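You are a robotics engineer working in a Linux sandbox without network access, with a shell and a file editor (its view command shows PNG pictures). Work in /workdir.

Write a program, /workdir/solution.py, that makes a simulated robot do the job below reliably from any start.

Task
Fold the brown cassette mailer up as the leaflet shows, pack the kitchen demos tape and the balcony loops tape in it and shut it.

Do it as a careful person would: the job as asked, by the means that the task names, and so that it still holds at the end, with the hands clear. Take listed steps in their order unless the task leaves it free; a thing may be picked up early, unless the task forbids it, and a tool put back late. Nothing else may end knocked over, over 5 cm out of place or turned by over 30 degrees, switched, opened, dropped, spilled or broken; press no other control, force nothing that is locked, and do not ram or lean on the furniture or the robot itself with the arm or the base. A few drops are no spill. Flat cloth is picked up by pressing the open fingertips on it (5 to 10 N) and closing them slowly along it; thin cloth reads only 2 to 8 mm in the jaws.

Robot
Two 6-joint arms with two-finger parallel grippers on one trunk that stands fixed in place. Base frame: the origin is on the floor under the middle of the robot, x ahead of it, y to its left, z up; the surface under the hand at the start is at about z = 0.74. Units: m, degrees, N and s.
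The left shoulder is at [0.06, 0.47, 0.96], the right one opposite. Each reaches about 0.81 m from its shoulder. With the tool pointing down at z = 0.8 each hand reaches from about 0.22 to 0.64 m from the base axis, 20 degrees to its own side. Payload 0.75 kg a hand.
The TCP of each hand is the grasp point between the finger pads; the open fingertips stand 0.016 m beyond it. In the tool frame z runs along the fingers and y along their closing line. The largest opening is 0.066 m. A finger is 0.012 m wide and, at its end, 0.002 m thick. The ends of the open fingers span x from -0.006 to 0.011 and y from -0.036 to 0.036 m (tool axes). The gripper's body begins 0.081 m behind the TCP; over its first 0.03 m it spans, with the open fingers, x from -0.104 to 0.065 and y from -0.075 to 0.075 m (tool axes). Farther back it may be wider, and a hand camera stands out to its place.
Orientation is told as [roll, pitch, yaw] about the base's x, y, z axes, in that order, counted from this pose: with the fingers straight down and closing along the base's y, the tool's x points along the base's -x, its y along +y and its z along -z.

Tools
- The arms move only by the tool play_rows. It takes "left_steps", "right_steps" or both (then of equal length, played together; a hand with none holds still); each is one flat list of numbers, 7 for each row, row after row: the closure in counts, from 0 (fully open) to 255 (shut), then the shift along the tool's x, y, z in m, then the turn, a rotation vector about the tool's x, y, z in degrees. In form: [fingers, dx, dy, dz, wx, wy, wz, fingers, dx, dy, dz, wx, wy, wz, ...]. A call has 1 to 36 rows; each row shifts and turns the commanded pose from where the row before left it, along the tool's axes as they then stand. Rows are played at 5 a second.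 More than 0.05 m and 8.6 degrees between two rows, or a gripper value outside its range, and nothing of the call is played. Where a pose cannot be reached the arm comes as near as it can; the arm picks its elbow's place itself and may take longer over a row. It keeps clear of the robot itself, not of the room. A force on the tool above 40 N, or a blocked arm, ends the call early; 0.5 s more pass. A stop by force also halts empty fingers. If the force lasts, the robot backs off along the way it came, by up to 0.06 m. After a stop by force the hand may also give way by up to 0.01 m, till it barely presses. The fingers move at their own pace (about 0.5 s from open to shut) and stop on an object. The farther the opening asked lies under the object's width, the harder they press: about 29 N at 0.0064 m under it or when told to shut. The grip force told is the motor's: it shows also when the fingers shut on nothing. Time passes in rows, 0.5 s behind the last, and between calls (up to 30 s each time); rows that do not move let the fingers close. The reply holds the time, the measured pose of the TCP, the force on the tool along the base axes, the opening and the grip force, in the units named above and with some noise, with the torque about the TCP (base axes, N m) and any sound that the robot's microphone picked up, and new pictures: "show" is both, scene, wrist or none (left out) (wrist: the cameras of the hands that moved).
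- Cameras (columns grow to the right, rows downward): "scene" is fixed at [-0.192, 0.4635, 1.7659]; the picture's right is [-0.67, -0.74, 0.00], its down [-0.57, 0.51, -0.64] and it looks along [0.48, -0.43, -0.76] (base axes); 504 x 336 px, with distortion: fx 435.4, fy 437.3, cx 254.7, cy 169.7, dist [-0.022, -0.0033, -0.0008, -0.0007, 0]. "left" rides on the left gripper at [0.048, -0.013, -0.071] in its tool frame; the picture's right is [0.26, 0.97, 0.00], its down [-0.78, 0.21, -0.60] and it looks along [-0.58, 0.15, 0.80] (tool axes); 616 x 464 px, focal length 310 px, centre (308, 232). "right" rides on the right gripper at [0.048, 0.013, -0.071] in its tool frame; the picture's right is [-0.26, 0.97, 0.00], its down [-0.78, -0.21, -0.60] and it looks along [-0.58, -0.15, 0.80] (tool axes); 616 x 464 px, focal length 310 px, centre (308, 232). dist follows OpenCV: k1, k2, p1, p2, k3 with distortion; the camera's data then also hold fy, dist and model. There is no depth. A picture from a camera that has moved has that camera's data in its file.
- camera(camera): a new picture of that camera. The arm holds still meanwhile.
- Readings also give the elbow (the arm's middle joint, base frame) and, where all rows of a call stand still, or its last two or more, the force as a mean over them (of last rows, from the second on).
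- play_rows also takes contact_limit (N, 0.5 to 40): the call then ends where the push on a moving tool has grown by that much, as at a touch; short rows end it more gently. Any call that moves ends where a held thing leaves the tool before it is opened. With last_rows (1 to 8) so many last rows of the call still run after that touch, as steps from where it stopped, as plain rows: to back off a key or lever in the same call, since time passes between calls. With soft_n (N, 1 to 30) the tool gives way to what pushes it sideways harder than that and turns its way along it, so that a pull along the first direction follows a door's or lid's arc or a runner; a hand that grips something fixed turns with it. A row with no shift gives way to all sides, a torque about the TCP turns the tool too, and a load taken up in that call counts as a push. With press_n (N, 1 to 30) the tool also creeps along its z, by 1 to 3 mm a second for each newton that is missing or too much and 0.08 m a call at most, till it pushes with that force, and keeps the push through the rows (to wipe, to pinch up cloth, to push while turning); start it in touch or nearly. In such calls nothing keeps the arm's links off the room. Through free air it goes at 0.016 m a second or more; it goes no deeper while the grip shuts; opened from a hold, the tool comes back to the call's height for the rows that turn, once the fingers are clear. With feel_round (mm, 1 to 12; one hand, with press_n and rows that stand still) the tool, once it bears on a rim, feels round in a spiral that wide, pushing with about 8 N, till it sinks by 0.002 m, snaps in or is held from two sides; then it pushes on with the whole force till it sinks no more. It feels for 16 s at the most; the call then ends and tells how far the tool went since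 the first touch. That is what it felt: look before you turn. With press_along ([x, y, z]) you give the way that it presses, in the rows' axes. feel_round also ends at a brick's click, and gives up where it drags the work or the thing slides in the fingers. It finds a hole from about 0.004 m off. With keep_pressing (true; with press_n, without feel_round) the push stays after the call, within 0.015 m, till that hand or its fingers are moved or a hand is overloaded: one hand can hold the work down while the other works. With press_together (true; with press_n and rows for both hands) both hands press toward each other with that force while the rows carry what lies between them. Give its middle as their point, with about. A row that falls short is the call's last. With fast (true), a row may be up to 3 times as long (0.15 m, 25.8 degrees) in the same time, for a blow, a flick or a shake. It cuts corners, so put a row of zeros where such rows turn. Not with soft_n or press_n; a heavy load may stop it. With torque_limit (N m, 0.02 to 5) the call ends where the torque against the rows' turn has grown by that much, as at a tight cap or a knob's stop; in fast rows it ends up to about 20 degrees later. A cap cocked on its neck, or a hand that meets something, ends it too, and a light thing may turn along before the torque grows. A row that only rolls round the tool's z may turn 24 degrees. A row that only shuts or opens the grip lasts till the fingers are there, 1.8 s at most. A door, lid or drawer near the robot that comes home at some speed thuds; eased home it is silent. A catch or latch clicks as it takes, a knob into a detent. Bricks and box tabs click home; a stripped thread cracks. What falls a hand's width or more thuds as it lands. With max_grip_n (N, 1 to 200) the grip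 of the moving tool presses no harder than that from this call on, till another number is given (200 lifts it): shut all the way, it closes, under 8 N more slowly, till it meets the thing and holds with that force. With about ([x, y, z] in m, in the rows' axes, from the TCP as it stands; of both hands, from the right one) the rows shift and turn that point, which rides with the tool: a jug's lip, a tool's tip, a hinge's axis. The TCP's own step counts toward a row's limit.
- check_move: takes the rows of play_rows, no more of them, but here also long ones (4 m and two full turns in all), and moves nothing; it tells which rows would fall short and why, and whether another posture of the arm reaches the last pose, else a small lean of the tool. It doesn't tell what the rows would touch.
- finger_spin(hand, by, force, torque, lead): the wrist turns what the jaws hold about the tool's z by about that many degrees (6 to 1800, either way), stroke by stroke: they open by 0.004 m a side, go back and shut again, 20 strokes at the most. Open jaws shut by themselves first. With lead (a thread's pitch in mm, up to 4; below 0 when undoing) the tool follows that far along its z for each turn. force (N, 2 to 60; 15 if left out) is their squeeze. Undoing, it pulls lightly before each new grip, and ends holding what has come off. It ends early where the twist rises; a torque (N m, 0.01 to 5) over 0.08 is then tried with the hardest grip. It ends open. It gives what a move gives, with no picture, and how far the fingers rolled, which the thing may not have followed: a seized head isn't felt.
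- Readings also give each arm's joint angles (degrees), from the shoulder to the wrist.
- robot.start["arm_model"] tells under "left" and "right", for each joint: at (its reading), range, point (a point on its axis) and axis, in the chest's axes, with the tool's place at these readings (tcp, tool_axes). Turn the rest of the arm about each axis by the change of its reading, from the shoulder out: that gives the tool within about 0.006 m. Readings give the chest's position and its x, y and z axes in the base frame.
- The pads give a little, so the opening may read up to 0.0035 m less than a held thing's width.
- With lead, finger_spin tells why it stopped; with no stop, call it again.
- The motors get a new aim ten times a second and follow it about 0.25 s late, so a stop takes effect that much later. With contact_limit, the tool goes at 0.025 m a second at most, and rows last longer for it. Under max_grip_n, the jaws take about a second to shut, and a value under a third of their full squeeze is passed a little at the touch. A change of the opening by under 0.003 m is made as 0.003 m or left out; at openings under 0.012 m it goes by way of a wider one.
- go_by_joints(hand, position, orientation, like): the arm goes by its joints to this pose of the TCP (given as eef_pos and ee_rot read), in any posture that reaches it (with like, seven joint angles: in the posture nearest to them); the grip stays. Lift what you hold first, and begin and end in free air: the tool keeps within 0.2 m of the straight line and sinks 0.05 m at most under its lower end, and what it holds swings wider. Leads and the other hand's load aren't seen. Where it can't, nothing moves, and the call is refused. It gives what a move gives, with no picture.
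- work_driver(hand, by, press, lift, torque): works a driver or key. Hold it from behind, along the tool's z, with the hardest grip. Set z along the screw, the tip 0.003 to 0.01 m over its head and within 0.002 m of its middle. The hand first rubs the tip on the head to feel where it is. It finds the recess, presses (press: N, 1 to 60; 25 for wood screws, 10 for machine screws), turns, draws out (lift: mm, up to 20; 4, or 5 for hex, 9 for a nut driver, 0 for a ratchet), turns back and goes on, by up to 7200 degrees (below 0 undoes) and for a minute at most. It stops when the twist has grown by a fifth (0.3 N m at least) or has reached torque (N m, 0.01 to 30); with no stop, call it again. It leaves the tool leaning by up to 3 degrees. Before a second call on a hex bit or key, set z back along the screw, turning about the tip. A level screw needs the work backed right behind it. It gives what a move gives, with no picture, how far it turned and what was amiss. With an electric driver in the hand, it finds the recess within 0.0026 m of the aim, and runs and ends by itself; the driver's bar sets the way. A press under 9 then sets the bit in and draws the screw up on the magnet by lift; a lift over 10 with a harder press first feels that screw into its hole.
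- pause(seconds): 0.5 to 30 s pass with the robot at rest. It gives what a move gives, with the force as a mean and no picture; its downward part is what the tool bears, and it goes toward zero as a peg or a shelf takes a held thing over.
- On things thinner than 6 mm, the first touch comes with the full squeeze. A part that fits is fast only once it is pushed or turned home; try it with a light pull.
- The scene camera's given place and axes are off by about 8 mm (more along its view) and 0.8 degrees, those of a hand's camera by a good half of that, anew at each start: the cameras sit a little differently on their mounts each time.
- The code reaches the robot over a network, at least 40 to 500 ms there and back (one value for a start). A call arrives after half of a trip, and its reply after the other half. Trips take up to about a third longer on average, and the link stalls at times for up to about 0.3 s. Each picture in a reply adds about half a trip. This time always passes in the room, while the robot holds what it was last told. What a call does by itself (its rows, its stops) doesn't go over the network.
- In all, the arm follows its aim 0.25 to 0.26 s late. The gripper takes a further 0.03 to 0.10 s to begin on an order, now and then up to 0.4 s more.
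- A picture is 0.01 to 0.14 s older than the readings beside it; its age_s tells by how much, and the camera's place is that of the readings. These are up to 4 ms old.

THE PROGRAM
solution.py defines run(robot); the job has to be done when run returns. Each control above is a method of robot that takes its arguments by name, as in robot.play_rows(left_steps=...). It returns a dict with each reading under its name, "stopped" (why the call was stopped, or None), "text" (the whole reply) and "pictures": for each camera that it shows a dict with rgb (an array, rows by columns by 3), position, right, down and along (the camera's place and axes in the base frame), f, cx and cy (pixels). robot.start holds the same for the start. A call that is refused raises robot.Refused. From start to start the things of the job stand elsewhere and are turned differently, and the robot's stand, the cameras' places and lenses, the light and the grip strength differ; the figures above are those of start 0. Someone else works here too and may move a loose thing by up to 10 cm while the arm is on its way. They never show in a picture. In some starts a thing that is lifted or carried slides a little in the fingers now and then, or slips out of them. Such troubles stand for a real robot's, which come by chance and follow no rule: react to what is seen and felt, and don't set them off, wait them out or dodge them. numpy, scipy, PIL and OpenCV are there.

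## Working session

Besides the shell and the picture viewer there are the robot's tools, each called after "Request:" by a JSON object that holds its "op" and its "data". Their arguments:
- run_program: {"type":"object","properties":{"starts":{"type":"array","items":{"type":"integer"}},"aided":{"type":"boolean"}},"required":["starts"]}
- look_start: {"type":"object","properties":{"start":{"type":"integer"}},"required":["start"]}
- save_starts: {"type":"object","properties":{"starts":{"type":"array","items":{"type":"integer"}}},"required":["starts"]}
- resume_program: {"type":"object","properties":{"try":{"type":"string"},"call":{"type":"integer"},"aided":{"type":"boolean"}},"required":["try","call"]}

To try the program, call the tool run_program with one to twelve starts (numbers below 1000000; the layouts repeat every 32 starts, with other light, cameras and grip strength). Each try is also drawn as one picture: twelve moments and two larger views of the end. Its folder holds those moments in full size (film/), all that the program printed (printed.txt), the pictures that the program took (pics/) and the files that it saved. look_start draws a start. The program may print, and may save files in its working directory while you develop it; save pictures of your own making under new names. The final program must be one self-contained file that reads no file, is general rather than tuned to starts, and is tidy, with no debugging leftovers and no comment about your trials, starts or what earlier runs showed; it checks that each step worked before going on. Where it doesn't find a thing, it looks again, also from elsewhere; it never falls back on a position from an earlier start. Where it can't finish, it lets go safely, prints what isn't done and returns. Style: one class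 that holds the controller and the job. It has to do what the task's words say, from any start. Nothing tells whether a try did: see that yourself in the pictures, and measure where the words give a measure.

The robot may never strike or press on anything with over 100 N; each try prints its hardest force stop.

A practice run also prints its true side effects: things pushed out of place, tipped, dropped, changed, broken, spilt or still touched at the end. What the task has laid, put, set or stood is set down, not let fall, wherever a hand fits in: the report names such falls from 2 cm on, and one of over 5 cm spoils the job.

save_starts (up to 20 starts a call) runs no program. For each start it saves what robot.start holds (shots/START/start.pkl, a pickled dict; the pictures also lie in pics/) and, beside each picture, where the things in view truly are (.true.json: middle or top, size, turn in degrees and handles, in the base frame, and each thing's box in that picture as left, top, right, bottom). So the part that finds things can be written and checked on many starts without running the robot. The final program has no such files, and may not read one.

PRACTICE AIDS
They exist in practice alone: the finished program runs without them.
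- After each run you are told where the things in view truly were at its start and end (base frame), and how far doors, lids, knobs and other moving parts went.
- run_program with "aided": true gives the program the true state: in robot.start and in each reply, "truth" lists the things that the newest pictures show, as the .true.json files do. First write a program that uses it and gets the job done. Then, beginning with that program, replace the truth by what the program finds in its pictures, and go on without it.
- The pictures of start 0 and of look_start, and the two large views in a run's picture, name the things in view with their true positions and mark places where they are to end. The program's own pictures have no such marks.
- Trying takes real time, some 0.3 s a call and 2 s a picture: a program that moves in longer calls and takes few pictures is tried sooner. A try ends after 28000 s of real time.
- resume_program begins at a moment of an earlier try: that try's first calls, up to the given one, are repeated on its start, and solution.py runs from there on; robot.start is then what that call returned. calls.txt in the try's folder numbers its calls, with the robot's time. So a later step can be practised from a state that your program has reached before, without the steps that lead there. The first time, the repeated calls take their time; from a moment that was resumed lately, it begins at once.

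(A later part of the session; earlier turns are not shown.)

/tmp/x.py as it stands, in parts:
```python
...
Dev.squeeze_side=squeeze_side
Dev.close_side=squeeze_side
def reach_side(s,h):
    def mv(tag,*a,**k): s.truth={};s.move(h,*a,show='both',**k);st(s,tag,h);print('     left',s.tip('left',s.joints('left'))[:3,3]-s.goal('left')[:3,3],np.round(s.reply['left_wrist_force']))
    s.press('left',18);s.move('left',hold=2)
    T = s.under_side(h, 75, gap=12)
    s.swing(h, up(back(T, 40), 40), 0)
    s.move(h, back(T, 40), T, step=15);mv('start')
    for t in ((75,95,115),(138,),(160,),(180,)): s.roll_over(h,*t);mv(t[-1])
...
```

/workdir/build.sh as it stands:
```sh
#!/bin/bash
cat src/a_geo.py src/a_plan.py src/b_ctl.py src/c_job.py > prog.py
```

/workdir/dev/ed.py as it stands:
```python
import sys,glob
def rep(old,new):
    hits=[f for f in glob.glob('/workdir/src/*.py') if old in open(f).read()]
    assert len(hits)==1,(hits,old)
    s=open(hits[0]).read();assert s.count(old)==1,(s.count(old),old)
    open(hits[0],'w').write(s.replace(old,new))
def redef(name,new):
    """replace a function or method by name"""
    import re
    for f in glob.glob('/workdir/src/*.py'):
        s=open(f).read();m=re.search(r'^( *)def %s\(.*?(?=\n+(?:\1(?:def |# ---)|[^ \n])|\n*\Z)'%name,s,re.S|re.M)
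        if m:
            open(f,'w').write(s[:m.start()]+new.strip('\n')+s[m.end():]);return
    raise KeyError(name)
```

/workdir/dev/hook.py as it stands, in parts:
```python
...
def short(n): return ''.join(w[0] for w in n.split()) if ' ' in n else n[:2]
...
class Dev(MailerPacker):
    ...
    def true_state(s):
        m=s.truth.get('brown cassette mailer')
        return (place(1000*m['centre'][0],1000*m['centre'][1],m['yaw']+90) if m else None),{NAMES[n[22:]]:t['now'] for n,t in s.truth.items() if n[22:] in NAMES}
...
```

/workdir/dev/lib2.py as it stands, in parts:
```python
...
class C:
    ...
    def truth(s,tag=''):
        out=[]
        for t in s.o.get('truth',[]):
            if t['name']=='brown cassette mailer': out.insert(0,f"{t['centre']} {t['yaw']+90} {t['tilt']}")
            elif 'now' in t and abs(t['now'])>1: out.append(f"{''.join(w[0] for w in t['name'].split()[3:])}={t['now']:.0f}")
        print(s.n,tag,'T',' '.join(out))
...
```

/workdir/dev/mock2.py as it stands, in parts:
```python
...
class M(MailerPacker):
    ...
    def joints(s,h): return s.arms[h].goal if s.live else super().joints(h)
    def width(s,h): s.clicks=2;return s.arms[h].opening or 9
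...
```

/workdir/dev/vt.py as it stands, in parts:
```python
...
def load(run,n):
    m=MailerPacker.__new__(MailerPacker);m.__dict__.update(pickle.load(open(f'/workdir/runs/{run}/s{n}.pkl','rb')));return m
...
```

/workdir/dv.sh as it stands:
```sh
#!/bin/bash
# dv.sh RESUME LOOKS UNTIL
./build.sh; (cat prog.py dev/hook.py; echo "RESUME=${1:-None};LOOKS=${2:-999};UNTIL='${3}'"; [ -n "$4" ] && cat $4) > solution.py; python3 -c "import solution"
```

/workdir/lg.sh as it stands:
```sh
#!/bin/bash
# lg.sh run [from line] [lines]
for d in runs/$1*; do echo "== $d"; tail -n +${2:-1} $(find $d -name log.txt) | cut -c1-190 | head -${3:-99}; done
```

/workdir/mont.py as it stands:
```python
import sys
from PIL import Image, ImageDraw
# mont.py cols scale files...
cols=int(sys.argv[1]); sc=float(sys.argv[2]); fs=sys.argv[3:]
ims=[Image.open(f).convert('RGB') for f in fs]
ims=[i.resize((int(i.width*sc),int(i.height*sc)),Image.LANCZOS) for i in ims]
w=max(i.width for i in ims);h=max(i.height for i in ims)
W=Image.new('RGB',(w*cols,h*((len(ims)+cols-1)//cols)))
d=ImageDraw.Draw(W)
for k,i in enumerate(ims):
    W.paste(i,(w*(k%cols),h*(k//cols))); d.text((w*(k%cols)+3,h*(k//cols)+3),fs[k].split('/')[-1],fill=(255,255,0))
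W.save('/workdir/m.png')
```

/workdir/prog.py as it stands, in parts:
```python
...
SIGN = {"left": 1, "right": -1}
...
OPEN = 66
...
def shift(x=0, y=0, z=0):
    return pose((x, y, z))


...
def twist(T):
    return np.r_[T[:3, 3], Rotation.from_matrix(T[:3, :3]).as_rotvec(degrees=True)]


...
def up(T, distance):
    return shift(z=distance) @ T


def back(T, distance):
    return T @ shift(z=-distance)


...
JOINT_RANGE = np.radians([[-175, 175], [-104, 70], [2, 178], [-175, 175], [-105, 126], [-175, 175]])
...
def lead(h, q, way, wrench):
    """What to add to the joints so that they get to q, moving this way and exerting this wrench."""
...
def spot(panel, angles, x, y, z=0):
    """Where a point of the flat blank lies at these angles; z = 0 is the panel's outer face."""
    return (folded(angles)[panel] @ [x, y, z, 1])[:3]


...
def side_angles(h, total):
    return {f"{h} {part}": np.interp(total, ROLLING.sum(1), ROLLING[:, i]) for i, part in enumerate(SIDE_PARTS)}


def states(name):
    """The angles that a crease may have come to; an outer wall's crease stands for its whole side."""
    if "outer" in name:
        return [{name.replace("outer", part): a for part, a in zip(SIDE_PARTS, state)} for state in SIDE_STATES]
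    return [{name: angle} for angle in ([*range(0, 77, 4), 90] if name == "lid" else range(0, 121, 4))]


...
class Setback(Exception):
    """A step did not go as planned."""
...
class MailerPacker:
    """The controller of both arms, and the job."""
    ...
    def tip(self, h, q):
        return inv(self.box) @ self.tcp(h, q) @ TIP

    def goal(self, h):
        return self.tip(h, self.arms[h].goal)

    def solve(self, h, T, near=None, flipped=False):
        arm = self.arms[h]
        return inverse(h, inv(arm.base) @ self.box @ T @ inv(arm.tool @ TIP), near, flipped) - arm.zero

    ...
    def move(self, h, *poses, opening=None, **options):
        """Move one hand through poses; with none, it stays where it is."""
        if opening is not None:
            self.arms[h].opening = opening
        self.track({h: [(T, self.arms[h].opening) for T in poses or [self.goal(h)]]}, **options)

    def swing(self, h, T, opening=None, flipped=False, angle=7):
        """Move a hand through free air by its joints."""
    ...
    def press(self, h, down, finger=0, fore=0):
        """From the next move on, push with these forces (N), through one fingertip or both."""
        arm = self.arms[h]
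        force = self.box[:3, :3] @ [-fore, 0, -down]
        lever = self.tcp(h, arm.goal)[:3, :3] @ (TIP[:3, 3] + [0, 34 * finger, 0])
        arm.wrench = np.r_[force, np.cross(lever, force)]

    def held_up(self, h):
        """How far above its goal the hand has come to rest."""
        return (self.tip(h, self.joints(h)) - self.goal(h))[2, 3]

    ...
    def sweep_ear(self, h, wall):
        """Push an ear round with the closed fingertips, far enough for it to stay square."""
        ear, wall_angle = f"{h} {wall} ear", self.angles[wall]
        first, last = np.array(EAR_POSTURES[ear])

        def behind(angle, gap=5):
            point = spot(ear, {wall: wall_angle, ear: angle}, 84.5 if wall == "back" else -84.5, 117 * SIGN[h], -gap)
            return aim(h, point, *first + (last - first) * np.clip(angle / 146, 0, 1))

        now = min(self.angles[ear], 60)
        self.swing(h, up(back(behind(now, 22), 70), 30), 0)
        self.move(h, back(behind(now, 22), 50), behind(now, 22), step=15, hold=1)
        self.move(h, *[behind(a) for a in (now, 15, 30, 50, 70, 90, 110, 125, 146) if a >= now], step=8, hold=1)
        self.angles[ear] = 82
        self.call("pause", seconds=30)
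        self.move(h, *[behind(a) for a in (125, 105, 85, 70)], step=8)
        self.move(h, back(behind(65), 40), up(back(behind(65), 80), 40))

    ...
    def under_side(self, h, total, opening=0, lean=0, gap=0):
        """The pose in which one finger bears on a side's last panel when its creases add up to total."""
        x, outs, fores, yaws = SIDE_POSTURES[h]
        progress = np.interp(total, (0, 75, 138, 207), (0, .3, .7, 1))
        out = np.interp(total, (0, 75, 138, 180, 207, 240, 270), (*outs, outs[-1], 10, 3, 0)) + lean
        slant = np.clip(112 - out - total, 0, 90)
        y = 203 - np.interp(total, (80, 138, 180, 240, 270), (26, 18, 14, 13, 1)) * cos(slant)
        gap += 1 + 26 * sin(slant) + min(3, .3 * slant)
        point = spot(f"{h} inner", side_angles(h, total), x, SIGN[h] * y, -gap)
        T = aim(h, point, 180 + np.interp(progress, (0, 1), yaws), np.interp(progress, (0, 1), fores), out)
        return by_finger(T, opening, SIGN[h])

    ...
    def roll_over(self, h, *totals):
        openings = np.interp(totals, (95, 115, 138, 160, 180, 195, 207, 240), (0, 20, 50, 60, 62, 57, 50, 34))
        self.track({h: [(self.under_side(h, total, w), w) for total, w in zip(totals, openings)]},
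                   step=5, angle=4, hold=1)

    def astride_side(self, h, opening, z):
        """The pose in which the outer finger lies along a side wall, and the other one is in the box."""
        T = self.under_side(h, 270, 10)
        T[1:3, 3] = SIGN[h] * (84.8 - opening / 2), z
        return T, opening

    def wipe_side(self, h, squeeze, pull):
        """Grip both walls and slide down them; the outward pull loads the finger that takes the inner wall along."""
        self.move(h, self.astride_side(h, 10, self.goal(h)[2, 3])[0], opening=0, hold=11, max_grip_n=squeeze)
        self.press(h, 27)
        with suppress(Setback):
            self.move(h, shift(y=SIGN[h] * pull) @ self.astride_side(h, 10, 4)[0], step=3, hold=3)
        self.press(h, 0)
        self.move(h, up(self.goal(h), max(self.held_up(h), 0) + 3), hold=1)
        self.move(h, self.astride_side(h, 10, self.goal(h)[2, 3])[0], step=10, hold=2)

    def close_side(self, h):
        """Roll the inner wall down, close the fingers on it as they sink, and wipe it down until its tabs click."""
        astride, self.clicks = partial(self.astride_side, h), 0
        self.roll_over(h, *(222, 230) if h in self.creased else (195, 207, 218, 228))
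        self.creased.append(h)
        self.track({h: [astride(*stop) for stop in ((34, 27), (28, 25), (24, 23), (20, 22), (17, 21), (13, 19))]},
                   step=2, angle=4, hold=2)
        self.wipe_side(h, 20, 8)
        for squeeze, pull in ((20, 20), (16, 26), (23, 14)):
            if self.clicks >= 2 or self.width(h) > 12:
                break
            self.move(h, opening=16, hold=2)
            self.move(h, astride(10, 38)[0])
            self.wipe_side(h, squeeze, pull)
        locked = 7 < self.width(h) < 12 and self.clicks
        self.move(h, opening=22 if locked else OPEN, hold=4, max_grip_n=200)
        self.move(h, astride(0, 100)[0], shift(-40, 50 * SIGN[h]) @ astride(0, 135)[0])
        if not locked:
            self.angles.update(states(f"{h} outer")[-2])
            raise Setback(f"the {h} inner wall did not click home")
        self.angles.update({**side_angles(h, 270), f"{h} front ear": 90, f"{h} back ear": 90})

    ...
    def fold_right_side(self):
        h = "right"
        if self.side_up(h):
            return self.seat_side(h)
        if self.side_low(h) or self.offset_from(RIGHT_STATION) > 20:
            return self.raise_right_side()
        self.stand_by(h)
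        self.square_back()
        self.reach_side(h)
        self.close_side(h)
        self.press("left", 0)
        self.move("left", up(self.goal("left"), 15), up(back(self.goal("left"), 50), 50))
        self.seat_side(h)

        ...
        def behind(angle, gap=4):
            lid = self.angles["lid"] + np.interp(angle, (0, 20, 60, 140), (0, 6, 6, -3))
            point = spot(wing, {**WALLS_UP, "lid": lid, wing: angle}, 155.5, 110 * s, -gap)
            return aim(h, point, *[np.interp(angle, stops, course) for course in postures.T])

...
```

View /workdir/m.png

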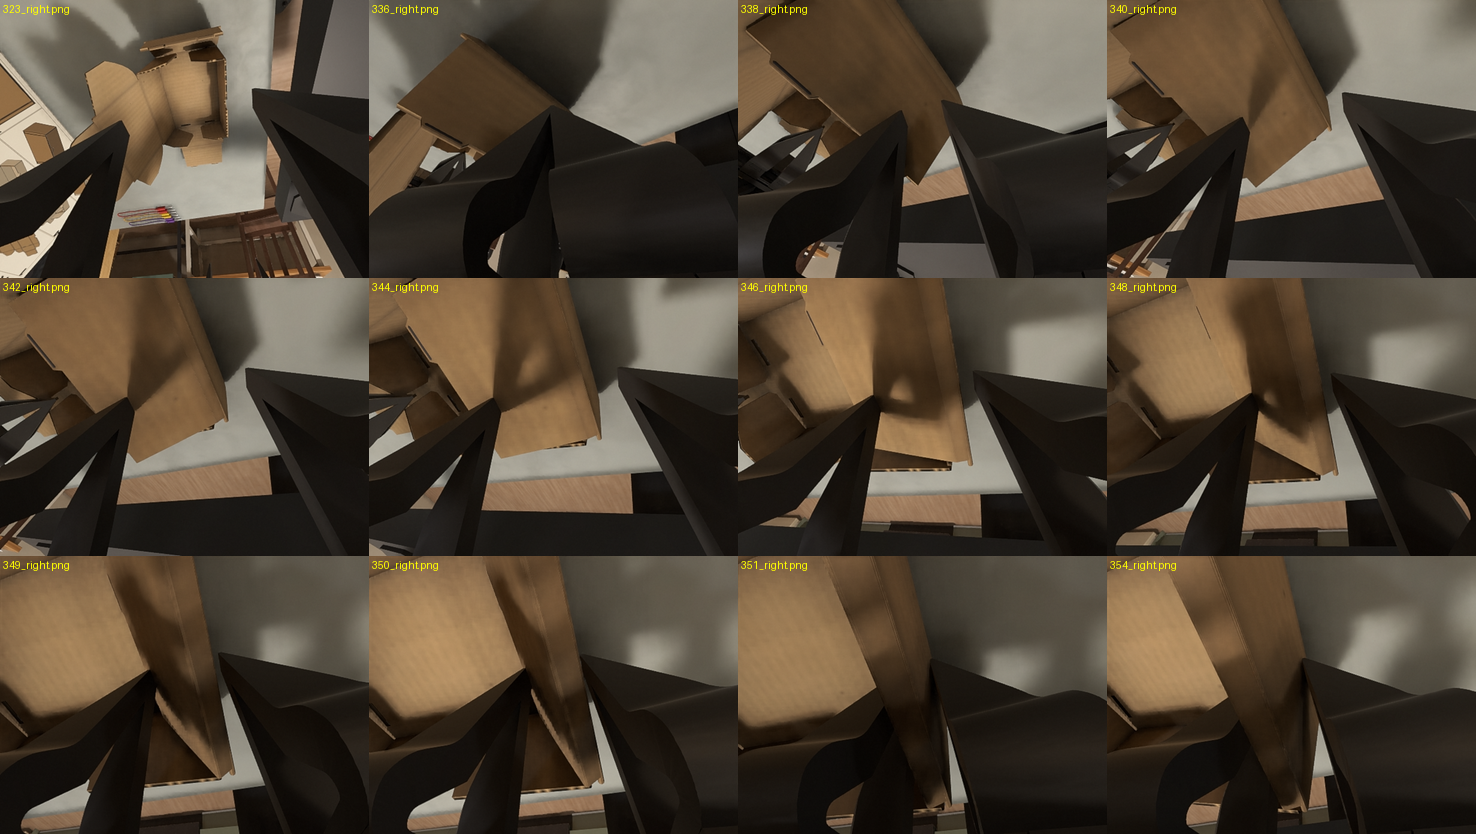

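```bash
cd /workdir; python3 - <<'EOF'
import sys,re; sys.path.insert(0,'dev')
from ed import *
rep("np.interp(total, (80, 138, 180, 240, 270), (26, 18, 14, 13, 1))","np.interp(total, (80, 138, 180, 200, 220, 235), (26, 18, 14, 12, 6, 1))")
rep("(95, 115, 138, 160, 180, 195, 207, 240), (0, 20, 50, 60, 62, 57, 50, 34))","(95, 115, 138, 160, 180, 195, 207, 240), (0, 20, 50, 60, 62, 57, 54, 40))")
redef('wipe_side','''    def wipe_side(self, h, squeeze, pull):
        """Grip both walls high up and slide down; the outward pull loads the finger that takes the inner one along."""
        def astride(z):
            return self.astride_side(h, 10, z)[0]

        self.move(h, opening=16, hold=2)
        self.move(h, astride(36))
        self.move(h, opening=0, hold=11, max_grip_n=squeeze)
        self.press(h, 10 + squeeze)
        with suppress(Setback):
            self.move(h, shift(y=SIGN[h] * pull) @ astride(4), step=3, hold=3)
        self.press(h, 0)
        self.move(h, up(self.goal(h), max(self.held_up(h), 0) + 3), hold=1)
        self.move(h, astride(self.goal(h)[2, 3]), step=10, hold=2)
''')
redef('close_side','''    def close_side(self, h):
        """Roll the inner wall down, squeeze it to the outer one and wipe it down until its tabs click home."""
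        astride, self.clicks = partial(self.astride_side, h), 0
        self.roll_over(h, *(214, 228, 238) if h in self.creased else (195, 207, 218, 228, 238))
        self.creased.append(h)
        self.press(h, 8, SIGN[h])
        self.track({h: [astride(33, 5), astride(27, 3.5)]}, step=3, angle=4, hold=2)
        self.press(h, 0)
        self.track({h: [astride(w, 4) for w in (24, 20, 16, 12, 8, 4)] + [(astride(6, 4)[0], 0)]}, step=8, hold=3)
        for squeeze, pull in ((18, 10), (20, 18), (16, 24), (21, 12), (14, 18)):
            if self.clicks < 2 and 6 < self.width(h) < 22:
                self.wipe_side(h, squeeze, pull)
        locked = 7 < self.width(h) < 12 and self.clicks
        self.move(h, opening=22 if locked else OPEN, hold=4, max_grip_n=200)
        self.move(h, astride(0, 100)[0], shift(-40, 50 * SIGN[h]) @ astride(0, 135)[0])
        if not locked:
            self.angles.update(states(f"{h} outer")[-2])
            raise Setback(f"the {h} inner wall did not click home")
        self.angles.update({**side_angles(h, 270), f"{h} front ear": 90, f"{h} back ear": 90})
''')
rep('''        self.reach_side(h)
        self.close_side(h)
        self.press("left", 0)
''','''        self.reach_side(h)
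        self.box = self.box @ shift(y=5)  # The mailer gives way a little as its side is pushed up.
        self.close_side(h)
        self.press("left", 0)
''')
EOF
cat > dev/tr3.py <<'EOF'

def st(s,tag,h):
    B,A=s.true_state();m=s.truth.get('brown cassette mailer')
    print(s.n,tag,'w%.1f g%.0f'%(s.width(h),s.reply[h+'_grasp_force']),'tip',s.tip(h,s.joints(h))[:3,3],'F',np.round(s.reply[h+'_wrist_force']),'' if B is None else 'dy %.0f z%.0f'%(twist(inv(s.B0)@B)[1],1000*m['centre'][2]-741),' '.join(f'{short(k)}={A[k]:.1f}' for k in (h+' outer',h+' top',h+' inner','back','front') if k in A))
_tk=Dev.track
def track(s,keys,**k):
    import inspect
    fn=[f.function for f in inspect.stack()[1:4]]
    h=list(keys)[0]
    on=fn[0]=='close_side' or fn[0]=='roll_over' or fn[1]=='wipe_side' and k.get('hold') in(11,3)
    if on: s.truth={};k['show']='both'
    _tk(s,keys,**k)
    if on: st(s,fn[0][:4],h)
Dev.track=track
_ro=Dev.roll_over
def roll_over(s,h,*t):
    if t[0]>190:
        for part in (t[:-2],t[-2:]): _ro(s,h,*part)
    else: _ro(s,h,*t)
Dev.roll_over=roll_over
_lk=Dev.look
def look(s,c=()):
    try: _lk(s,c)
    finally:
        B=s.true_state()[0]
        if B is not None: s.B0=B
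Dev.look=look
EOF
(echo FIRST=4; cat dev/tr3.py) >/tmp/x.py; ./dv.sh "('081_start83',276)" 2 "" /tmp/x.py;  python3 dev/mock2.py 3 2>&1 | tail -15
```

```text
 lay_tape:1219 pack_tape:1268 3 rows: r finger-bal -9@0
 lay_tape:1230 pack_tape:1268 6 rows: r finger-bal -5@0
 lay_tape:1238 pack_tape:1268 9 rows: r rail-lid -5@7, r rail-flap -3@7
 lay_tape:1240 pack_tape:1268 6 rows: r rail-lid -4@0, r rail-flap -2@0
 centre_tape:1254 pack_tape:1269 11 rows: r rail-lid -3@8
STAGE 9 tuck flap bent 991
STAGE 10 left wing bent 1060
STAGE 11 right wing bent 1130
 crease_wing:1315 4 rows: l joint5 -1@2
 crease_wing:1316 9 rows: l joint5 -3@2
 crease_wing:1326 24 rows: r rail-right wing -2@22
 crease_wing:1334 12 rows: l joint5 -3@4
STAGE 12 lid shut 1207
 shut_lid:1363 8 rows: l rail-flap -4@1
time 1248.0
```

Request:
{"op": "resume_program", "data": {"try": "081_start83", "call": 276, "aided": true}}

```text
start 83: the program ran to its end; ended at 1058 s after 94 calls; force stops 0; side effects: none; picture: runs/090_start83/film.png
truly, at the start (base frame, m): brown cassette mailer middle [0.328, 0.07, 0.741], turned -113.0 degrees; kitchen demos tape middle [0.434, -0.173, 0.784], turned -87.0 degrees; brown cassette mailer inside top [0.331, 0.069, 0.743], turned -113.0 degrees; balcony loops tape middle [0.438, -0.253, 0.784], turned -87.0 degrees; brown cassette mailer left outer wall middle [0.371, 0.174, 0.741], turned to -0.0 degrees (shut 90.0, open 0.0); brown cassette mailer right inner wall middle [0.259, -0.092, 0.741], turned to 0.0 degrees (shut 90.0, open 0.0); brown cassette mailer left front ear middle [0.294, 0.196, 0.741], turned to -0.0 degrees (shut 90.0, open 0.0); brown cassette mailer left wall top middle [0.384, 0.204, 0.741], turned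 to 0.0 degrees (shut 90.0, open 0.0); brown cassette mailer front wall middle [0.253, 0.102, 0.741], turned to 0.0 degrees (shut 90.0, open 0.0); brown cassette mailer right wall top middle [0.272, -0.063, 0.741], turned to 0.0 degrees (shut 90.0, open 0.0); tape stand middle [0.436, -0.213, 0.753], turned -87.0 degrees; brown cassette mailer left back ear middle [0.441, 0.134, 0.741], turned to 0.0 degrees (shut 90.0, open 0.0); brown cassette mailer right back ear middle [0.362, -0.055, 0.741], turned to 0.0 degrees (shut 90.0, open 0.0); brown cassette mailer back wall middle [0.403, 0.039, 0.741], turned to -0.0 degrees (shut 90.0, open 0.0); brown cassette mailer left inner wall middle [0.396, 0.233, 0.741], turned to 0.0 degrees (shut 90.0, open 0.0); brown cassette mailer right outer wall middle [0.284, -0.033, 0.741], turned to -0.0 degrees (shut 90.0, open 0.0)
truly, at the end (base frame, m): brown cassette mailer middle [0.374, 0.11, 0.741], turned -100.0 degrees; kitchen demos tape middle [0.434, -0.173, 0.784], turned -87.0 degrees; brown cassette mailer inside top [0.378, 0.109, 0.743], turned -100.0 degrees; balcony loops tape middle [0.438, -0.253, 0.784], turned -87.0 degrees; brown cassette mailer tuck flap middle [0.429, 0.1, 0.927], turned to -0.0 degrees (shut 90.0, open 0.0); brown cassette mailer right lid wing middle [0.411, 0.008, 0.851], turned to -1.1 degrees (shut 90.0, open 0.0); brown cassette mailer left lid wing middle [0.444, 0.192, 0.851], turned to -1.4 degrees (shut 90.0, open 0.0); brown cassette mailer left wall top middle [0.388, 0.189, 0.8], turned to 88.2 degrees (shut 90.0, open 0.0); brown cassette mailer lid middle [0.427, 0.1, 0.85], turned to -0.9 degrees (shut 90.0, open 0.0); brown cassette mailer right wall top middle [0.36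, 0.031, 0.799], turned to 93.5 degrees (shut 90.0, open 0.0); brown cassette mailer left front ear middle [0.359, 0.194, 0.769], turned to 89.5 degrees (shut 90.0, open 0.0); brown cassette mailer left outer wall middle [0.389, 0.192, 0.771], turned to 89.6 degrees (shut 90.0, open 0.0); brown cassette mailer left inner wall middle [0.388, 0.185, 0.771], turned to 92.2 degrees (shut 90.0, open 0.0); brown cassette mailer right outer wall middle [0.359, 0.027, 0.771], turned to 89.5 degrees (shut 90.0, open 0.0); brown cassette mailer right inner wall middle [0.36, 0.034, 0.771], turned to 85.8 degrees (shut 90.0, open 0.0); brown cassette mailer right front ear middle [0.33, 0.036, 0.769], turned to 89.4 degrees (shut 90.0, open 0.0)
truly, parts that move: brown cassette mailer left outer wall turns from 90 (shut) to 0 (open) degrees: -0 at the start, -0 to 90.2 on the way, 89.6 at the end; brown cassette mailer right inner wall turns from 90 (shut) to 0 (open) degrees: 0 at the start, 0 to 110.4 on the way, 85.8 at the end; brown cassette mailer left front ear turns from 90 (shut) to 0 (open) degrees: -0 at the start, -0 to 139.4 on the way, 89.5 at the end; brown cassette mailer left wall top turns from 90 (shut) to 0 (open) degrees: 0 at the start, 0 to 99.1 on the way, 88.2 at the end; brown cassette mailer front wall turns from 90 (shut) to 0 (open) degrees: 0 at the start, 0 to 89.3 on the way, 89.3 at the end; brown cassette mailer right wall top turns from 90 (shut) to 0 (open) degrees: 0 at the start, 0 to 94.9 on the way, 93.5 at the end; brown cassette mailer left back ear turns from 90 (shut) to 0 (open) degrees: 0 at the start, 0 to 149.6 on the way, 89.5 at the end; brown cassette mailer right back ear turns from 90 (shut) to 0 (open) degrees: 0 at the start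, 0 to 89.6 on the way, 89.5 at the end
0 setbacks; stopped by hook
```

```bash
cd /workdir; ./lg.sh 090; ./lg.sh 087_start59 8 8; ./lg.sh 087_start63 8 8
```

```text
== runs/090_start83
  squared fr=86 ba=93 lbe=80 lfe=86
289 roll w60.8 g0 tip [ -6.6 -65.7  63.8] F [-2. -6.  3.] dy 11 z0 ro=83.1 rt=69.5 ri=12.5 ba=92.0
290 roll w48.4 g1 tip [ -4.1 -59.8  37.8] F [-3. -7.  3.] dy 11 z0 ro=85.2 rt=86.4 ri=32.9 fr=85.6
291 roll w40.9 g0 tip [ -5.1 -64.4  21.4] F [-3. -9.  3.] dy 12 z0 ro=87.5 rt=82.2 ri=62.4 ba=91.4 fr=85.6
292 clos w27.4 g1 tip [ -7.2 -72.3   1.3] F [ 6. 12.  2.] dy 7 z0 ro=88.7 rt=84.7 ri=78.4 ba=91.3 fr=85.6
293 clos w8.7 g13 tip [ -6.  -82.    3.5] F [ 0. -0.  0.] dy 4 z1 ro=90.0 rt=69.7 ri=110.4 fr=85.6
296 move w11.8 g16 tip [ -4.6 -82.8  33.5] F [ 1.  0. -8.] dy 1 z17 ro=89.8 rt=69.9 ri=108.2 fr=85.6
  297 heard click, click
297 move w8.7 g15 tip [ -9.8 -93.6   1.3] F [-0.  2. 24.] dy -7 z0 ro=90.1 rt=79.9 ri=100.5 fr=87.1
  held up -2.7  close_side calls 12
316 t875 box 346,120,-6 e[-12.   7.  -0.] q0.86 c1 fr=89/88 ba=91/91 lfe=80/86 lbe=84/68 lo=0/5 ro=91/90 rt=90/95 ri=90/86
341 roll w60.2 g0 tip [-14.   66.2  62.3] F [ 1. -0.  4.] dy -9 z0 lo=90.2 lt=69.5 li=12.1 fr=88.6
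344 roll w48.2 g0 tip [-9.9 59.9 32.7] F [-5.  4.  3.] dy -9 z0 lo=89.9 lt=99.0 li=23.3 ba=89.6 fr=88.7
345 roll w40.3 g1 tip [-10.9  64.5  17.8] F [-2.  2.  4.] dy -5 z0 lo=90.0 lt=99.1 li=43.0 ba=89.6 fr=88.7
346 clos w28.0 g8 tip [-14.9  72.3   4.3] F [-4.  2.  6.] dy -3 z0 lo=89.0 lt=97.8 li=62.8 ba=89.6 fr=88.7
347 clos w8.7 g12 tip [-10.8  81.6   4.9] F [-0.  0.  1.] dy -3 z1 lo=90.0 lt=70.1 li=110.0 ba=89.6 fr=88.7
350 move w8.4 g16 tip [-11.7  78.1  38.5] F [ 2. -0. -0.] dy -7 z1 lo=90.0 lt=68.9 li=111.1 ba=89.6 fr=88.7
  351 heard click, click
351 move w8.7 g17 tip [-12.   79.9  14.3] F [  2. -10.  25.] dy -6 z4 lo=89.6 lt=82.4 li=98.0 ba=89.6 fr=89.1
  held up 10.3  close_side calls 12
370 t1057 box 363,119,-10 e[-12.4   6.6  -0.1] q0.93 c0 lo=91/90 lt=90/88 li=90/92
stopped by hook
== runs/087_start59
139 t322 box 422,221,-9 e[ 9.  -2.6 -0.4] q0.94 c0 fr=-1 lfe=7/7
153 t352 box 423,216,-8 e[ 8.5 -2.4  0.1] q0.93 c0 fr=-0 lfe=30/28
172 t429 box 354,194,-2 e[ 9.  -4.   0.4] q0.88 c0 fr=86 lfe=5/3 rfe=0/-10
203 t554 box 352,194,-2 e[ 8.6 -4.1  0.3] q0.89 c1 fr=87 ba=62 lfe=80/87 lbe=85/82 rfe=0/-10
231 t681 box 353,194,-1 e[ 8.5 -4.2  0.2] q0.95 c1 fr=87/86 ba=60/60 lfe=80/87 rfe=80/84 rbe=82/80
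258 t772 box 338,125,-5 e[ 8.6 -3.1 -0.1] q0.87 c0 fr=87/86 ba=62/62 lfe=82/87 lo=0/10 ro=44/44 rt=36/36 ri=7/7
  squared fr=86 ba=93 lbe=79 lfe=87
271 w23.0 g19 tip [ -2.4 -62.4  56.3] F [ 3.  8. 14.] ro=86.7 rt=-2.5 ri=118.2 ba=81.4
== runs/087_start63
137 t314 box 423,217,-7 e[-0.1  1.7  1. ] q0.92 c0 fr=-1 lfe=13/12
150 t343 box 425,212,-5 e[0.5 1.3 0.8] q0.92 c0 fr=-0 lfe=30/29
161 t364 box 415,225,-13 e[-0.3  0.9  0.4] q0.92 c0 fr=-0 lfe=30/30
177 t438 box 359,197,-0 e[-0.1  0.9  0.7] q0.89 c0 fr=85 lfe=5/4
209 t565 box 345,196,-6 e[-0.2  0.7  0. ] q0.93 c1 fr=85 ba=62 lfe=84/88 lbe=84/80
236 t691 box 347,198,-4 e[0.6 0.9 1.1] q0.96 c1 fr=86/85 ba=62/62 rfe=81/87 rbe=81/79
265 t783 box 340,126,-5 e[0.7 1.1 0.4] q0.87 c1 fr=86/85 ba=63/63 lfe=82/88 lo=0/10 rfe=81/87 ro=51/51 rt=26/26 ri=2/2
  squared fr=85 ba=92 lbe=78 lfe=88
```

```bash
cd /workdir; cat dev/x1.py; python3 dev/mock2.py 19 2>&1 | grep -A12 "STAGE 3"; ls runs/087_start83/*.pkl | tr '\n' ' '; head -3 runs/087_start83/log.txt; head -1 runs/081_start83/log.txt
```

```text
WATCH=('left outer','left top','left inner','left back ear','left front ear','back','front');HAND='left';FROM=0
_call=Dev.call
def call(s,tool,**a):
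    import inspect
    names=[f.function for f in inspect.stack(0)]
    on=s.n>=FROM-1 and tool=='play_rows' and 'look' not in names and any(k in names for k in STEPS)
    if on: a['show']='both';s.truth={}
    _call(s,tool,**a)
    if on:
        B,A=s.true_state();w=[n for n in names if n not in('call','play','track','move','approach','attain','succeeds','run')][0]
        print(s.n,w,'w%.1f'%s.width(HAND),'tip',s.tip(HAND,s.joints(HAND))[:3,3],'err',(s.tip(HAND,s.joints(HAND))-s.goal(HAND))[:3,3],'F',np.round(s.reply[HAND+'_wrist_force']),
              '' if B is None else twist(inv(s.box)@B)[[0,1,5]],' '.join(f'{short(k)}={A[k]:.0f}' for k in WATCH if k in A))
Dev.call=call
STAGE 3 left ears in 315
 hold_front:922 fold_ears:962 5 rows: r joint1 -1@3
 hold_front:923 fold_ears:962 3 rows: r joint1 -1@0
 hold_front:927 fold_ears:962 1 rows: r joint1 -1@0
 hold_front:930 fold_ears:962 2 rows: r joint1 -1@0
 sweep_ear:951 fold_ears:965 20 rows: l d405-left wing -4@17
 sweep_ear:954 fold_ears:965 8 rows: l d405-left wing -4@0
 release_front:935 fold_ears:967 1 rows: r joint1 -1@0
 release_front:936 fold_ears:967 3 rows: r joint1 -1@0
STAGE 4 right ears in 431
STAGE 5 right side rolled 554
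 roll_over:1062 close_side:1089 fold_right_side:1142 12 rows: r rail-right inner -18@10
 close_side:1092 fold_right_side:1142 7 rows: r joint1 -4@2, r rail-right inner -18@0
runs/087_start83/cal48.pkl runs/087_start83/look111.pkl runs/087_start83/look126.pkl runs/087_start83/look144.pkl runs/087_start83/look158.pkl runs/087_start83/look174.pkl runs/087_start83/look189.pkl runs/087_start83/look205.pkl runs/087_start83/look234.pkl runs/087_start83/look264.pkl runs/087_start83/look289.pkl runs/087_start83/look311.pkl runs/087_start83/look334.pkl runs/087_start83/look347.pkl runs/087_start83/look353.pkl runs/087_start83/look378.pkl runs/087_start83/look403.pkl runs/087_start83/look52.pkl runs/087_start83/look63.pkl runs/087_start83/look80.pkl runs/087_start83/look94.pkl runs/087_start83/s111.pkl runs/087_start83/s126.pkl runs/087_start83/s144.pkl runs/087_start83/s158.pkl runs/087_start83/s174.pkl runs/087_start83/s189.pkl runs/087_start83/s205.pkl runs/087_start83/s234.pkl runs/087_start83/s264.pkl runs/087_start83/s289.pkl runs/087_start83/s311.pkl runs/087_start83/s334.pkl runs/087_start83/s353.pkl runs/087_start83/s378.pkl runs/087_start83/s403.pkl runs/087_start83/s52.pkl runs/087_start83/s63.pkl runs/087_start83/s80.pkl runs/087_start83/s94.pkl 48 CAL True good [10, 9] cpu 6 [ 1.   0.2  0.1 -4.7  3.8 -1.6] [-0.7 -0.4 -0.4  5.6  1.2  1.5]
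52 t107 box 318,78,-23 e[-12.5   3.8   0.3] q0.93 c0 
63 t127 box 312,192,-21 e[-13.6   3.2   0.3] q0.93 c0 ba=-0 lbe=0/0
48 CAL True good [10, 9] cpu 5 [ 1.   0.3  0.1 -4.7  3.8 -1.6] [-0.7 -0.3 -0.5  5.6  1.3  1.5]
```

```bash
cd /workdir; grep -n "joint" dev/mock2.py | head; grep -n "def in_range" -A4 prog.py; python3 - <<'EOF'
import pickle,numpy as np
from prog import *
np.set_printoptions(precision=1,suppress=True)
s=MailerPacker.__new__(MailerPacker);s.__dict__.update(pickle.load(open('runs/081_start83/s276.pkl','rb')))
for dy in (0,5):
  s.box=s.box@shift(y=dy)
  for w,z in ((33,5),(10,36),(10,4)):
    q=s.solve('right',s.astride_side('right',w,z)[0]);s.arms['right'].goal=q;s.press('right',28)
    print(w,z,np.degrees(q),np.degrees(lead('right',q,np.ones(6),s.arms['right'].wrench)))
print(np.degrees(JOINT_RANGE))
EOF
(echo "FIRST=3;STEPS=('sweep_ear',)"; cat dev/x1.py; echo "WATCH=('back','lid','right wing','right back ear','right front ear');HAND='right';FROM=245") >/tmp/x.py; ./dv.sh "('087_start83',234)" 1 "" /tmp/x.py
```

```text
42:    def joints(s,h): return s.arms[h].goal if s.live else super().joints(h)
46:    def view(s,h,picture=None): return SimpleNamespace(joints=s.joints(h),hand=h)
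57:        if tool=='go_by_joints':
89:                m=np.degrees(np.minimum(q-JOINT_RANGE[:,0],JOINT_RANGE[:,1]-q));note(h[0]+" joint%d"%m.argmin(),m.min()-10,i);note(h[0]+' stretch',np.degrees(q[2])-30,i)
154:def in_range(q, margin=0):
155-    return (abs(q - JOINT_RANGE.mean(1)) <= np.ptp(JOINT_RANGE, axis=1) / 2 - np.radians(margin)).all()
156-
157-
158-def lead(h, q, way, wrench):
33 5 [  66.4   63.4   43.5  -12.7   70.3 -109.1] [0.1 2.2 1.7 0.7 0.3 0.2]
10 36 [  66.    57.2   49.8  -12.6   70.1 -109.4] [0.1 2.2 1.7 0.7 0.3 0.2]
10 4 [  66.    60.1   50.3  -12.8   66.7 -109. ] [0.1 2.2 1.7 0.7 0.3 0.2]
33 5 [  66.6   65.1   40.   -12.6   72.  -109.1] [0.1 2.2 1.7 0.7 0.3 0.2]
10 36 [  66.2   58.6   46.9  -12.6   71.5 -109.5] [0.1 2.2 1.7 0.7 0.3 0.2]
10 4 [  66.2   61.5   47.5  -12.7   68.1 -109. ] [0.1 2.2 1.7 0.7 0.3 0.2]
[[-175.  175.]
 [-104.   70.]
 [   2.  178.]
 [-175.  175.]
 [-105.  126.]
 [-175.  175.]]
```

Request:
{"op": "resume_program", "data": {"try": "087_start83", "call": 234, "aided": true}}

```text
start 83: the program ran to its end; ended at 720 s after 29 calls; force stops 0; side effects: none; picture: runs/091_start83/film.png
truly, at the start (base frame, m): brown cassette mailer middle [0.328, 0.07, 0.741], turned -113.0 degrees; kitchen demos tape middle [0.434, -0.173, 0.784], turned -87.0 degrees; brown cassette mailer inside top [0.331, 0.069, 0.743], turned -113.0 degrees; balcony loops tape middle [0.438, -0.253, 0.784], turned -87.0 degrees; brown cassette mailer left outer wall middle [0.371, 0.174, 0.741], turned to -0.0 degrees (shut 90.0, open 0.0); brown cassette mailer right inner wall middle [0.259, -0.092, 0.741], turned to 0.0 degrees (shut 90.0, open 0.0); brown cassette mailer left front ear middle [0.294, 0.196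, 0.741], turned to -0.0 degrees (shut 90.0, open 0.0); brown cassette mailer left wall top middle [0.384, 0.204, 0.741], turned to 0.0 degrees (shut 90.0, open 0.0); brown cassette mailer front wall middle [0.253, 0.102, 0.741], turned to 0.0 degrees (shut 90.0, open 0.0); brown cassette mailer right wall top middle [0.272, -0.063, 0.741], turned to 0.0 degrees (shut 90.0, open 0.0); tape stand middle [0.436, -0.213, 0.753], turned -87.0 degrees; brown cassette mailer left back ear middle [0.441, 0.134, 0.741], turned to 0.0 degrees (shut 90.0, open 0.0); brown cassette mailer right back ear middle [0.362, -0.055, 0.741], turned to 0.0 degrees (shut 90.0, open 0.0); brown cassette mailer back wall middle [0.403, 0.039, 0.741], turned to -0.0 degrees (shut 90.0, open 0.0); brown cassette mailer left inner wall middle [0.396, 0.233, 0.741], turned to 0.0 degrees (shut 90.0, open 0.0); brown cassette mailer right outer wall middle [0.284, -0.033, 0.741], turned to -0.0 degrees (shut 90.0, open 0.0)
truly, at the end (base frame, m): brown cassette mailer middle [0.358, 0.188, 0.741], turned -95.0 degrees; kitchen demos tape middle [0.434, -0.173, 0.784], turned -87.0 degrees; brown cassette mailer inside top [0.362, 0.188, 0.743], turned -95.0 degrees; balcony loops tape middle [0.438, -0.253, 0.784], turned -87.0 degrees; brown cassette mailer left lid wing middle [0.48, 0.27, 0.832], turned to 0.3 degrees (shut 90.0, open 0.0); brown cassette mailer right lid wing middle [0.462, 0.085, 0.832], turned to 0.4 degrees (shut 90.0, open 0.0); brown cassette mailer left front ear middle [0.334, 0.273, 0.771], turned to 85.4 degrees (shut 90.0, open 0.0); brown cassette mailer left back ear middle [0.415, 0.267, 0.777], turned to 80.0 degrees (shut 90.0, open 0.0); brown cassette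 mailer tuck flap middle [0.514, 0.173, 0.895], turned to -0.0 degrees (shut 90.0, open 0.0); brown cassette mailer lid middle [0.471, 0.177, 0.832], turned to -0.2 degrees (shut 90.0, open 0.0); brown cassette mailer right front ear middle [0.319, 0.111, 0.771], turned to 89.0 degrees (shut 90.0, open 0.0); brown cassette mailer left wall top middle [0.372, 0.332, 0.742], turned to 0.8 degrees (shut 90.0, open 0.0); brown cassette mailer right inner wall middle [0.341, 0.012, 0.742], turned to -0.2 degrees (shut 90.0, open 0.0); brown cassette mailer left outer wall middle [0.369, 0.3, 0.742], turned to 0.5 degrees (shut 90.0, open 0.0); brown cassette mailer left inner wall middle [0.375, 0.364, 0.743], turned to 0.9 degrees (shut 90.0, open 0.0); brown cassette mailer right back ear middle [0.416, 0.079, 0.764], turned to -1.4 degrees (shut 90.0, open 0.0)
truly, parts that move: brown cassette mailer left outer wall turns from 90 (shut) to 0 (open) degrees: -0 at the start, -0 to 2.7 on the way, 0.5 at the end; brown cassette mailer right inner wall turns from 90 (shut) to 0 (open) degrees: 0 at the start, -0.3 to 0.2 on the way, -0.2 at the end; brown cassette mailer left front ear turns from 90 (shut) to 0 (open) degrees: -0 at the start, -29 to 143 on the way, 85.4 at the end; brown cassette mailer left wall top turns from 90 (shut) to 0 (open) degrees: 0 at the start, -0.1 to 5.7 on the way, 0.8 at the end; brown cassette mailer front wall turns from 90 (shut) to 0 (open) degrees: 0 at the start, 0 to 143.1 on the way, 85.4 at the end; brown cassette mailer right wall top turns from 90 (shut) to 0 (open) degrees: 0 at the start, 0 to 0.3 on the way, -0 at the end; brown cassette mailer left back ear turns from 90 (shut) to 0 (open) degrees: 0 at the start, -21.8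 to 137.5 on the way, 80 at the end; brown cassette mailer right back ear turns from 90 (shut) to 0 (open) degrees: 0 at the start, -4.1 to 0.8 on the way, -1.4 at the end
0 setbacks; stopped by hook
```

```bash
cd /workdir; ./lg.sh 091; ls runs/091*/pics/*right.png | tail -8 | xargs python3 mont.py 4 .6
```

```text
== runs/091_start83
245 sweep_ear w0.0 tip [ -75.8 -118.2   32.7] err [ 1.3 -1.2  0. ] F [-1. -7.  1.] [13.1 -8.5 -0.2] ba=61 rbe=0 rfe=-4
246 sweep_ear w0.0 tip [-24.8 -53.3  37.2] err [ 2.8 -0.3  2.8] F [-2. -6.  3.] [14.9 -7.3  0.8] ba=61 rw=0 rbe=0 rfe=146
248 sweep_ear w0.0 tip [-21.7 -99.6  33.3] err [-0.7 -0.9 -1.3] F [ 4.  7. -3.] [13.9 -7.4  0.8] ba=61 rw=0 rbe=0 rfe=89
249 sweep_ear w0.0 tip [ -26.9 -144.6  142. ] err [-0.9 -0.9 -0.5] F [ 3.  6. -2.] [13.9 -7.4  0.8] ba=61 rw=0 rfe=89
250 swing w0.0 tip [  54.2 -144.4  103.7] err [-0.4 -0.3  0.8] F [-2. -4.  1.] [13.9 -7.4  0.8] ba=61 rw=0 rbe=0 rfe=89
251 sweep_ear w0.0 tip [  90.3 -116.5   22.7] err [1.7 0.5 4.7] F [-4. -9.  4.] [14.9 -7.3  0.8] ba=37 rw=0 rbe=-4 rfe=89
252 sweep_ear w0.0 tip [ 44.8 -54.2  45. ] err [-0.4 -1.2  2.9] F [-2. -7.  1.] [14.9 -7.3  0.8] ba=56 li=-0 rw=0 rbe=-2 rfe=89
254 sweep_ear w0.0 tip [ 38.3 -98.7  43.9] err [-1.2  0.1 -1.4] F [ 3.  8. -4.] [14.9 -7.3  0.8] ba=56 rw=0 rbe=-1 rfe=89
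255 sweep_ear w0.0 tip [   5.3 -136.   145. ] err [-0.   1.6 -1.2] F [ 3.  8. -2.] [14.9 -7.3  0.8] ba=56 rw=0 rbe=-1 rfe=89
263 t720 box 346,196,-5 e[-12.6   6.9  -0.2] q0.96 c1 fr=86/85 ba=56/56 rfe=89/89 rbe=-1/-1
stopped by hook
```

View /workdir/m.png

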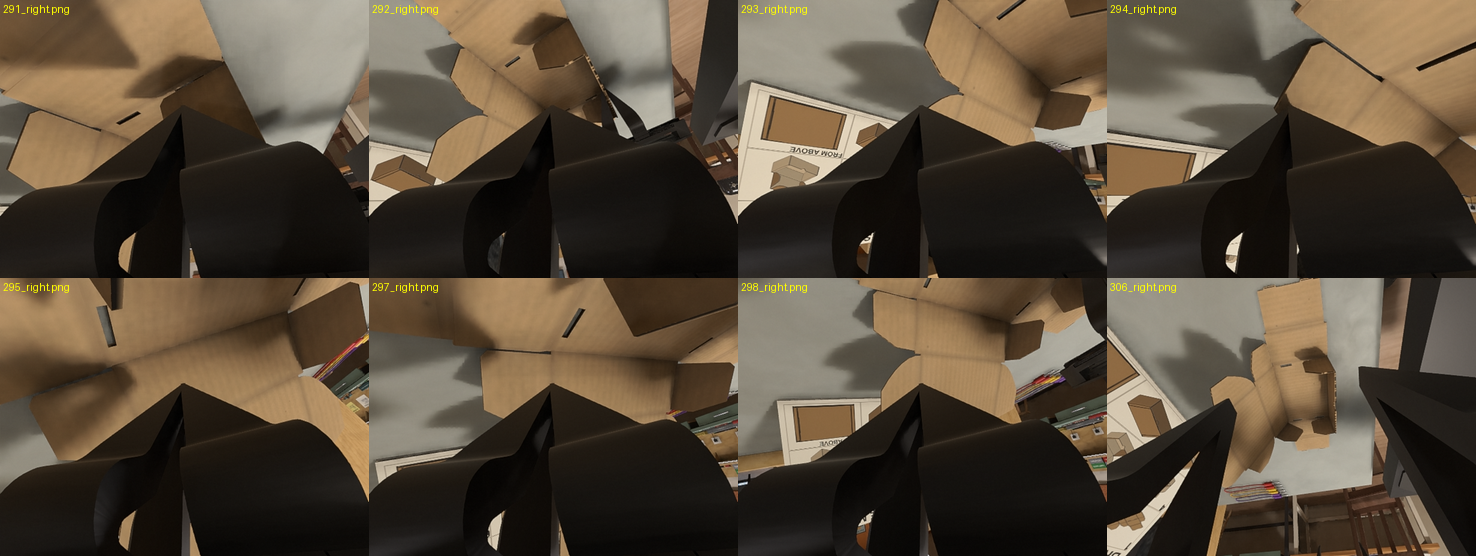

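```bash
cd /workdir; python3 - <<'EOF'
import sys,re; sys.path.insert(0,'dev')
from ed import *
rep('''        def behind(angle, gap=5):
            point = spot(ear, {wall: wall_angle, ear: angle}, 84.5 if wall == "back" else -84.5, 117 * SIGN[h], -gap)
''','''        def behind(angle, gap=5, y=117):
            point = spot(ear, {wall: wall_angle, ear: angle}, 84.5 if wall == "back" else -84.5, y * SIGN[h], -gap)
''')
rep('''        self.swing(h, up(back(behind(now, 22), 70), 30), 0)
        self.move(h, back(behind(now, 22), 50), behind(now, 22), step=15, hold=1)
''','''        beside = behind(now, 22, 134)
        self.swing(h, up(back(beside, 70), 30), 0)
        self.move(h, back(beside, 50), beside, behind(now, 22), step=15, hold=1)
''')
EOF
./build.sh; for l in 19 3; do python3 dev/mock2.py $l 2>&1 | grep  "sweep_ear"; done; grep -A12 "centre" runs/087_start62/log.txt | tail -12 | cut -c1-170; grep -h "fl=" runs/08[17]*/log.txt | cut -c1-100
```

```text
 sweep_ear:952 fold_ears:966 20 rows: l d405-left wing -4@17
 sweep_ear:955 fold_ears:966 8 rows: l d405-left wing -4@0
 sweep_ear:952 fold_left_side:1177 13 rows: l d405-left wing -5@11
 sweep_ear:955 fold_left_side:1177 8 rows: l d405-left wing -1@0
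 sweep_ear:952 fold_ears:966 20 rows: l d405-left wing -4@17
 sweep_ear:955 fold_ears:966 8 rows: l d405-left wing -4@0
 sweep_ear:952 fold_left_side:1177 13 rows: l d405-left wing -5@11
 sweep_ear:955 fold_left_side:1177 8 rows: l d405-left wing -1@0
  held up -1.5464 t1184 box 354,116,-10 e[-2.9  1.7 -0. ] q0.78 c0 li=0/-7
  lies [17.  -0.5] -90 [4. 0.] [16.3 -0.2 28. ]
Setback: the left hand does not hold the tuck flap: it is 0.0 mm open
476 t1214 box 348,98,-15 e[-2.7  0.6  0.2] q0.84 c1 li=0/-8 fl=-5/-0
  lies [13.5  1.5] -90 [4. 3.] [15.5  0.  28. ]
Setback: the left hand does not hold the tuck flap: it is 0.0 mm open
491 t1248 box 336,79,-21 e[-2.7  0.3 -0.5] q0.84 c1 li=0/-8 fl=-5/-0
  lies [13.5  3. ] -90 [ 3. -1.] [15.8  0.4 28. ]
504 t1277 box 359,112,-10 e[-3.   1.4 -0.2] q0.84 c1 li=0/-8 fl=-5/-0
  lies [14.5  1.6] 89 [5.1 1.4] [15.1  0.6 28. ]
521 t1350 box 345,92,-12 e[-2.6  0.4 -0.5] q0.87 c0 li=0/-7 fl=81/83
541 t1423 box 361,112,-10 e[-2.8  0.9 -0.1] q0.92 c1 li=-2/-2 lw=97/96 rfe=84/90
448 t1204 box 362,117,-11 e[ 2.1  0.4 -0.6] q0.94 c0 fl=76/76
504 t1400 box 357,119,-10 e[1.3 0.4 0. ] q0.94 c1 li=90/91 fl=86/88 rw=87/95
453 t1275 box 358,118,-10 e[-2.3 -2.2  0. ] q0.92 c0 fl=75/76
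510 t1480 box 353,122,-10 e[-2.2 -2.1 -0.7] q0.95 c0 li=90/92 fl=85/88 rw=87/98
634 t1694 box 362,114,-11 e[ 8.8 -1.2  0.2] q0.91 c1 fl=76/77
713 t1984 box 366,109,-14 e[ 9.4 -1.4  0.1] q0.97 c1 li=90/92 fl=87/88 rw=84/99
469 t1362 box 365,115,-11 e[ 5.8 -0.6  0.1] q0.94 c0 fl=74/74
526 t1577 box 366,117,-10 e[ 5.1 -0.8 -0.1] q0.95 c1 li=90/91 fl=86/88 rw=88/97
446 t1308 box 356,116,-11 e[ 8.5 -3.2 -0. ] q0.93 c0 fl=74/75
505 t1520 box 354,116,-10 e[ 7.3 -2.6 -0.5] q0.97 c0 li=90/92 fl=87/88 rw=90/98
487 t1342 box 362,118,-10 e[-11.9   6.1   0.8] q0.88 c0 fl=77/77 rt=90/82 ri=90/97
  held up -3.2545 t1547 box 364,121,-10 e[-11.3   7.2   0.2] q0.96 c1 li=90/92 fl=86/88 rfe=84/90 rt
454 t1273 box 360,115,-11 e[-1.4 -2.5 -0.2] q0.93 c0 fl=77/76
  held up -3.3511 t1479 box 356,119,-11 e[-1.8 -2.2 -0.8] q0.94 c1 li=90/91 fl=86/88 rw=87/97
488 t1350 box 362,113,-10 e[1.  1.7 0.5] q0.92 c0 fl=76/76
  held up -3.3545 t1552 box 358,119,-11 e[0.  2.3 1.3] q0.94 c1 li=90/91 fl=86/88 rw=90/97
476 t1214 box 348,98,-15 e[-2.7  0.6  0.2] q0.84 c1 li=0/-8 fl=-5/-0
491 t1248 box 336,79,-21 e[-2.7  0.3 -0.5] q0.84 c1 li=0/-8 fl=-5/-0
504 t1277 box 359,112,-10 e[-3.   1.4 -0.2] q0.84 c1 li=0/-8 fl=-5/-0
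521 t1350 box 345,92,-12 e[-2.6  0.4 -0.5] q0.87 c0 li=0/-7 fl=81/83
  held up -2.8580 t1550 box 359,115,-9 e[-2.4  0.9 -0.5] q0.93 c1 li=90/92 fl=86/88 rfe=84/89
497 t1272 box 360,118,-11 e[-4.  -0.4 -0.1] q0.93 c0 fl=78/77
  held up -2.9557 t1471 box 359,121,-11 e[-4.5 -0.4  0.2] q0.97 c1 li=90/92 fl=85/88
```

```bash
cd /workdir; cat dev/lk.py; grep -n "def states" -A16 prog.py; grep -h "li=0/" runs/0[78]*/log.txt | wc -l; grep -c "li=0/" runs/0[678]*/log.txt | grep -v ":0"
```

```text
import sys;sys.path.insert(0,'/workdir/dev')
from vt import *
def getlook(run,n):
    box,angles,changed,seen,(B,A),packed=pickle.load(open(f'/workdir/runs/{run}/look{n}.pkl','rb'))
    m=MailerPacker.__new__(MailerPacker);m.box=box;m.angles=angles;m.packed=packed
    return m,[mkview(d) for d in seen],changed,B,A
if __name__=='__main__':
    m,views,changed,B,A=getlook(sys.argv[1],int(sys.argv[2]))
    print(changed,{k:round(v) for k,v in m.angles.items() if v})
    fit=m.locate(views,changed);print(fit.quality,{k:round(v) for k,v in fit.angles.items() if v}, A)
    sheet([draw(v,solids(fit.box,fit.angles),camera=c) for v,c in zip(views,fit.cameras)]+[draw(v,solids(m.box,m.angles),'card') for v in views],2,.9)
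235:def states(name):
236-    """The angles that a crease may have come to; an outer wall's crease stands for its whole side."""
237-    if "outer" in name:
238-        return [{name.replace("outer", part): a for part, a in zip(SIDE_PARTS, state)} for state in SIDE_STATES]
239-    return [{name: angle} for angle in ([*range(0, 77, 4), 90] if name == "lid" else range(0, 121, 4))]
240-
241-
242-def rim_samples(spacing=4):
243-    """Points all round each panel: the panel's number, the point on both faces, and the rim's direction."""
244-    owner, points, directions = [], [], []
245-    for number, (*_, outline) in enumerate(PANELS.values()):
246-        for a, b in zip(np.array(outline), np.roll(outline, 1, 0)):
247-            count = max(1, int(norm(b - a) / spacing))
248-            for t in (np.arange(count) + .5) / count:
249-                owner.append(number)
250-                points.append([[*(a + t * (b - a)), z, 1] for z in (0, CARD)])
251-                directions.append([*(b - a) / norm(b - a), 0, 0])
22
runs/076_start49/log.txt:5
runs/081_start83/log.txt:5
runs/084_start83/log.txt:2
runs/087_start62/log.txt:10
```

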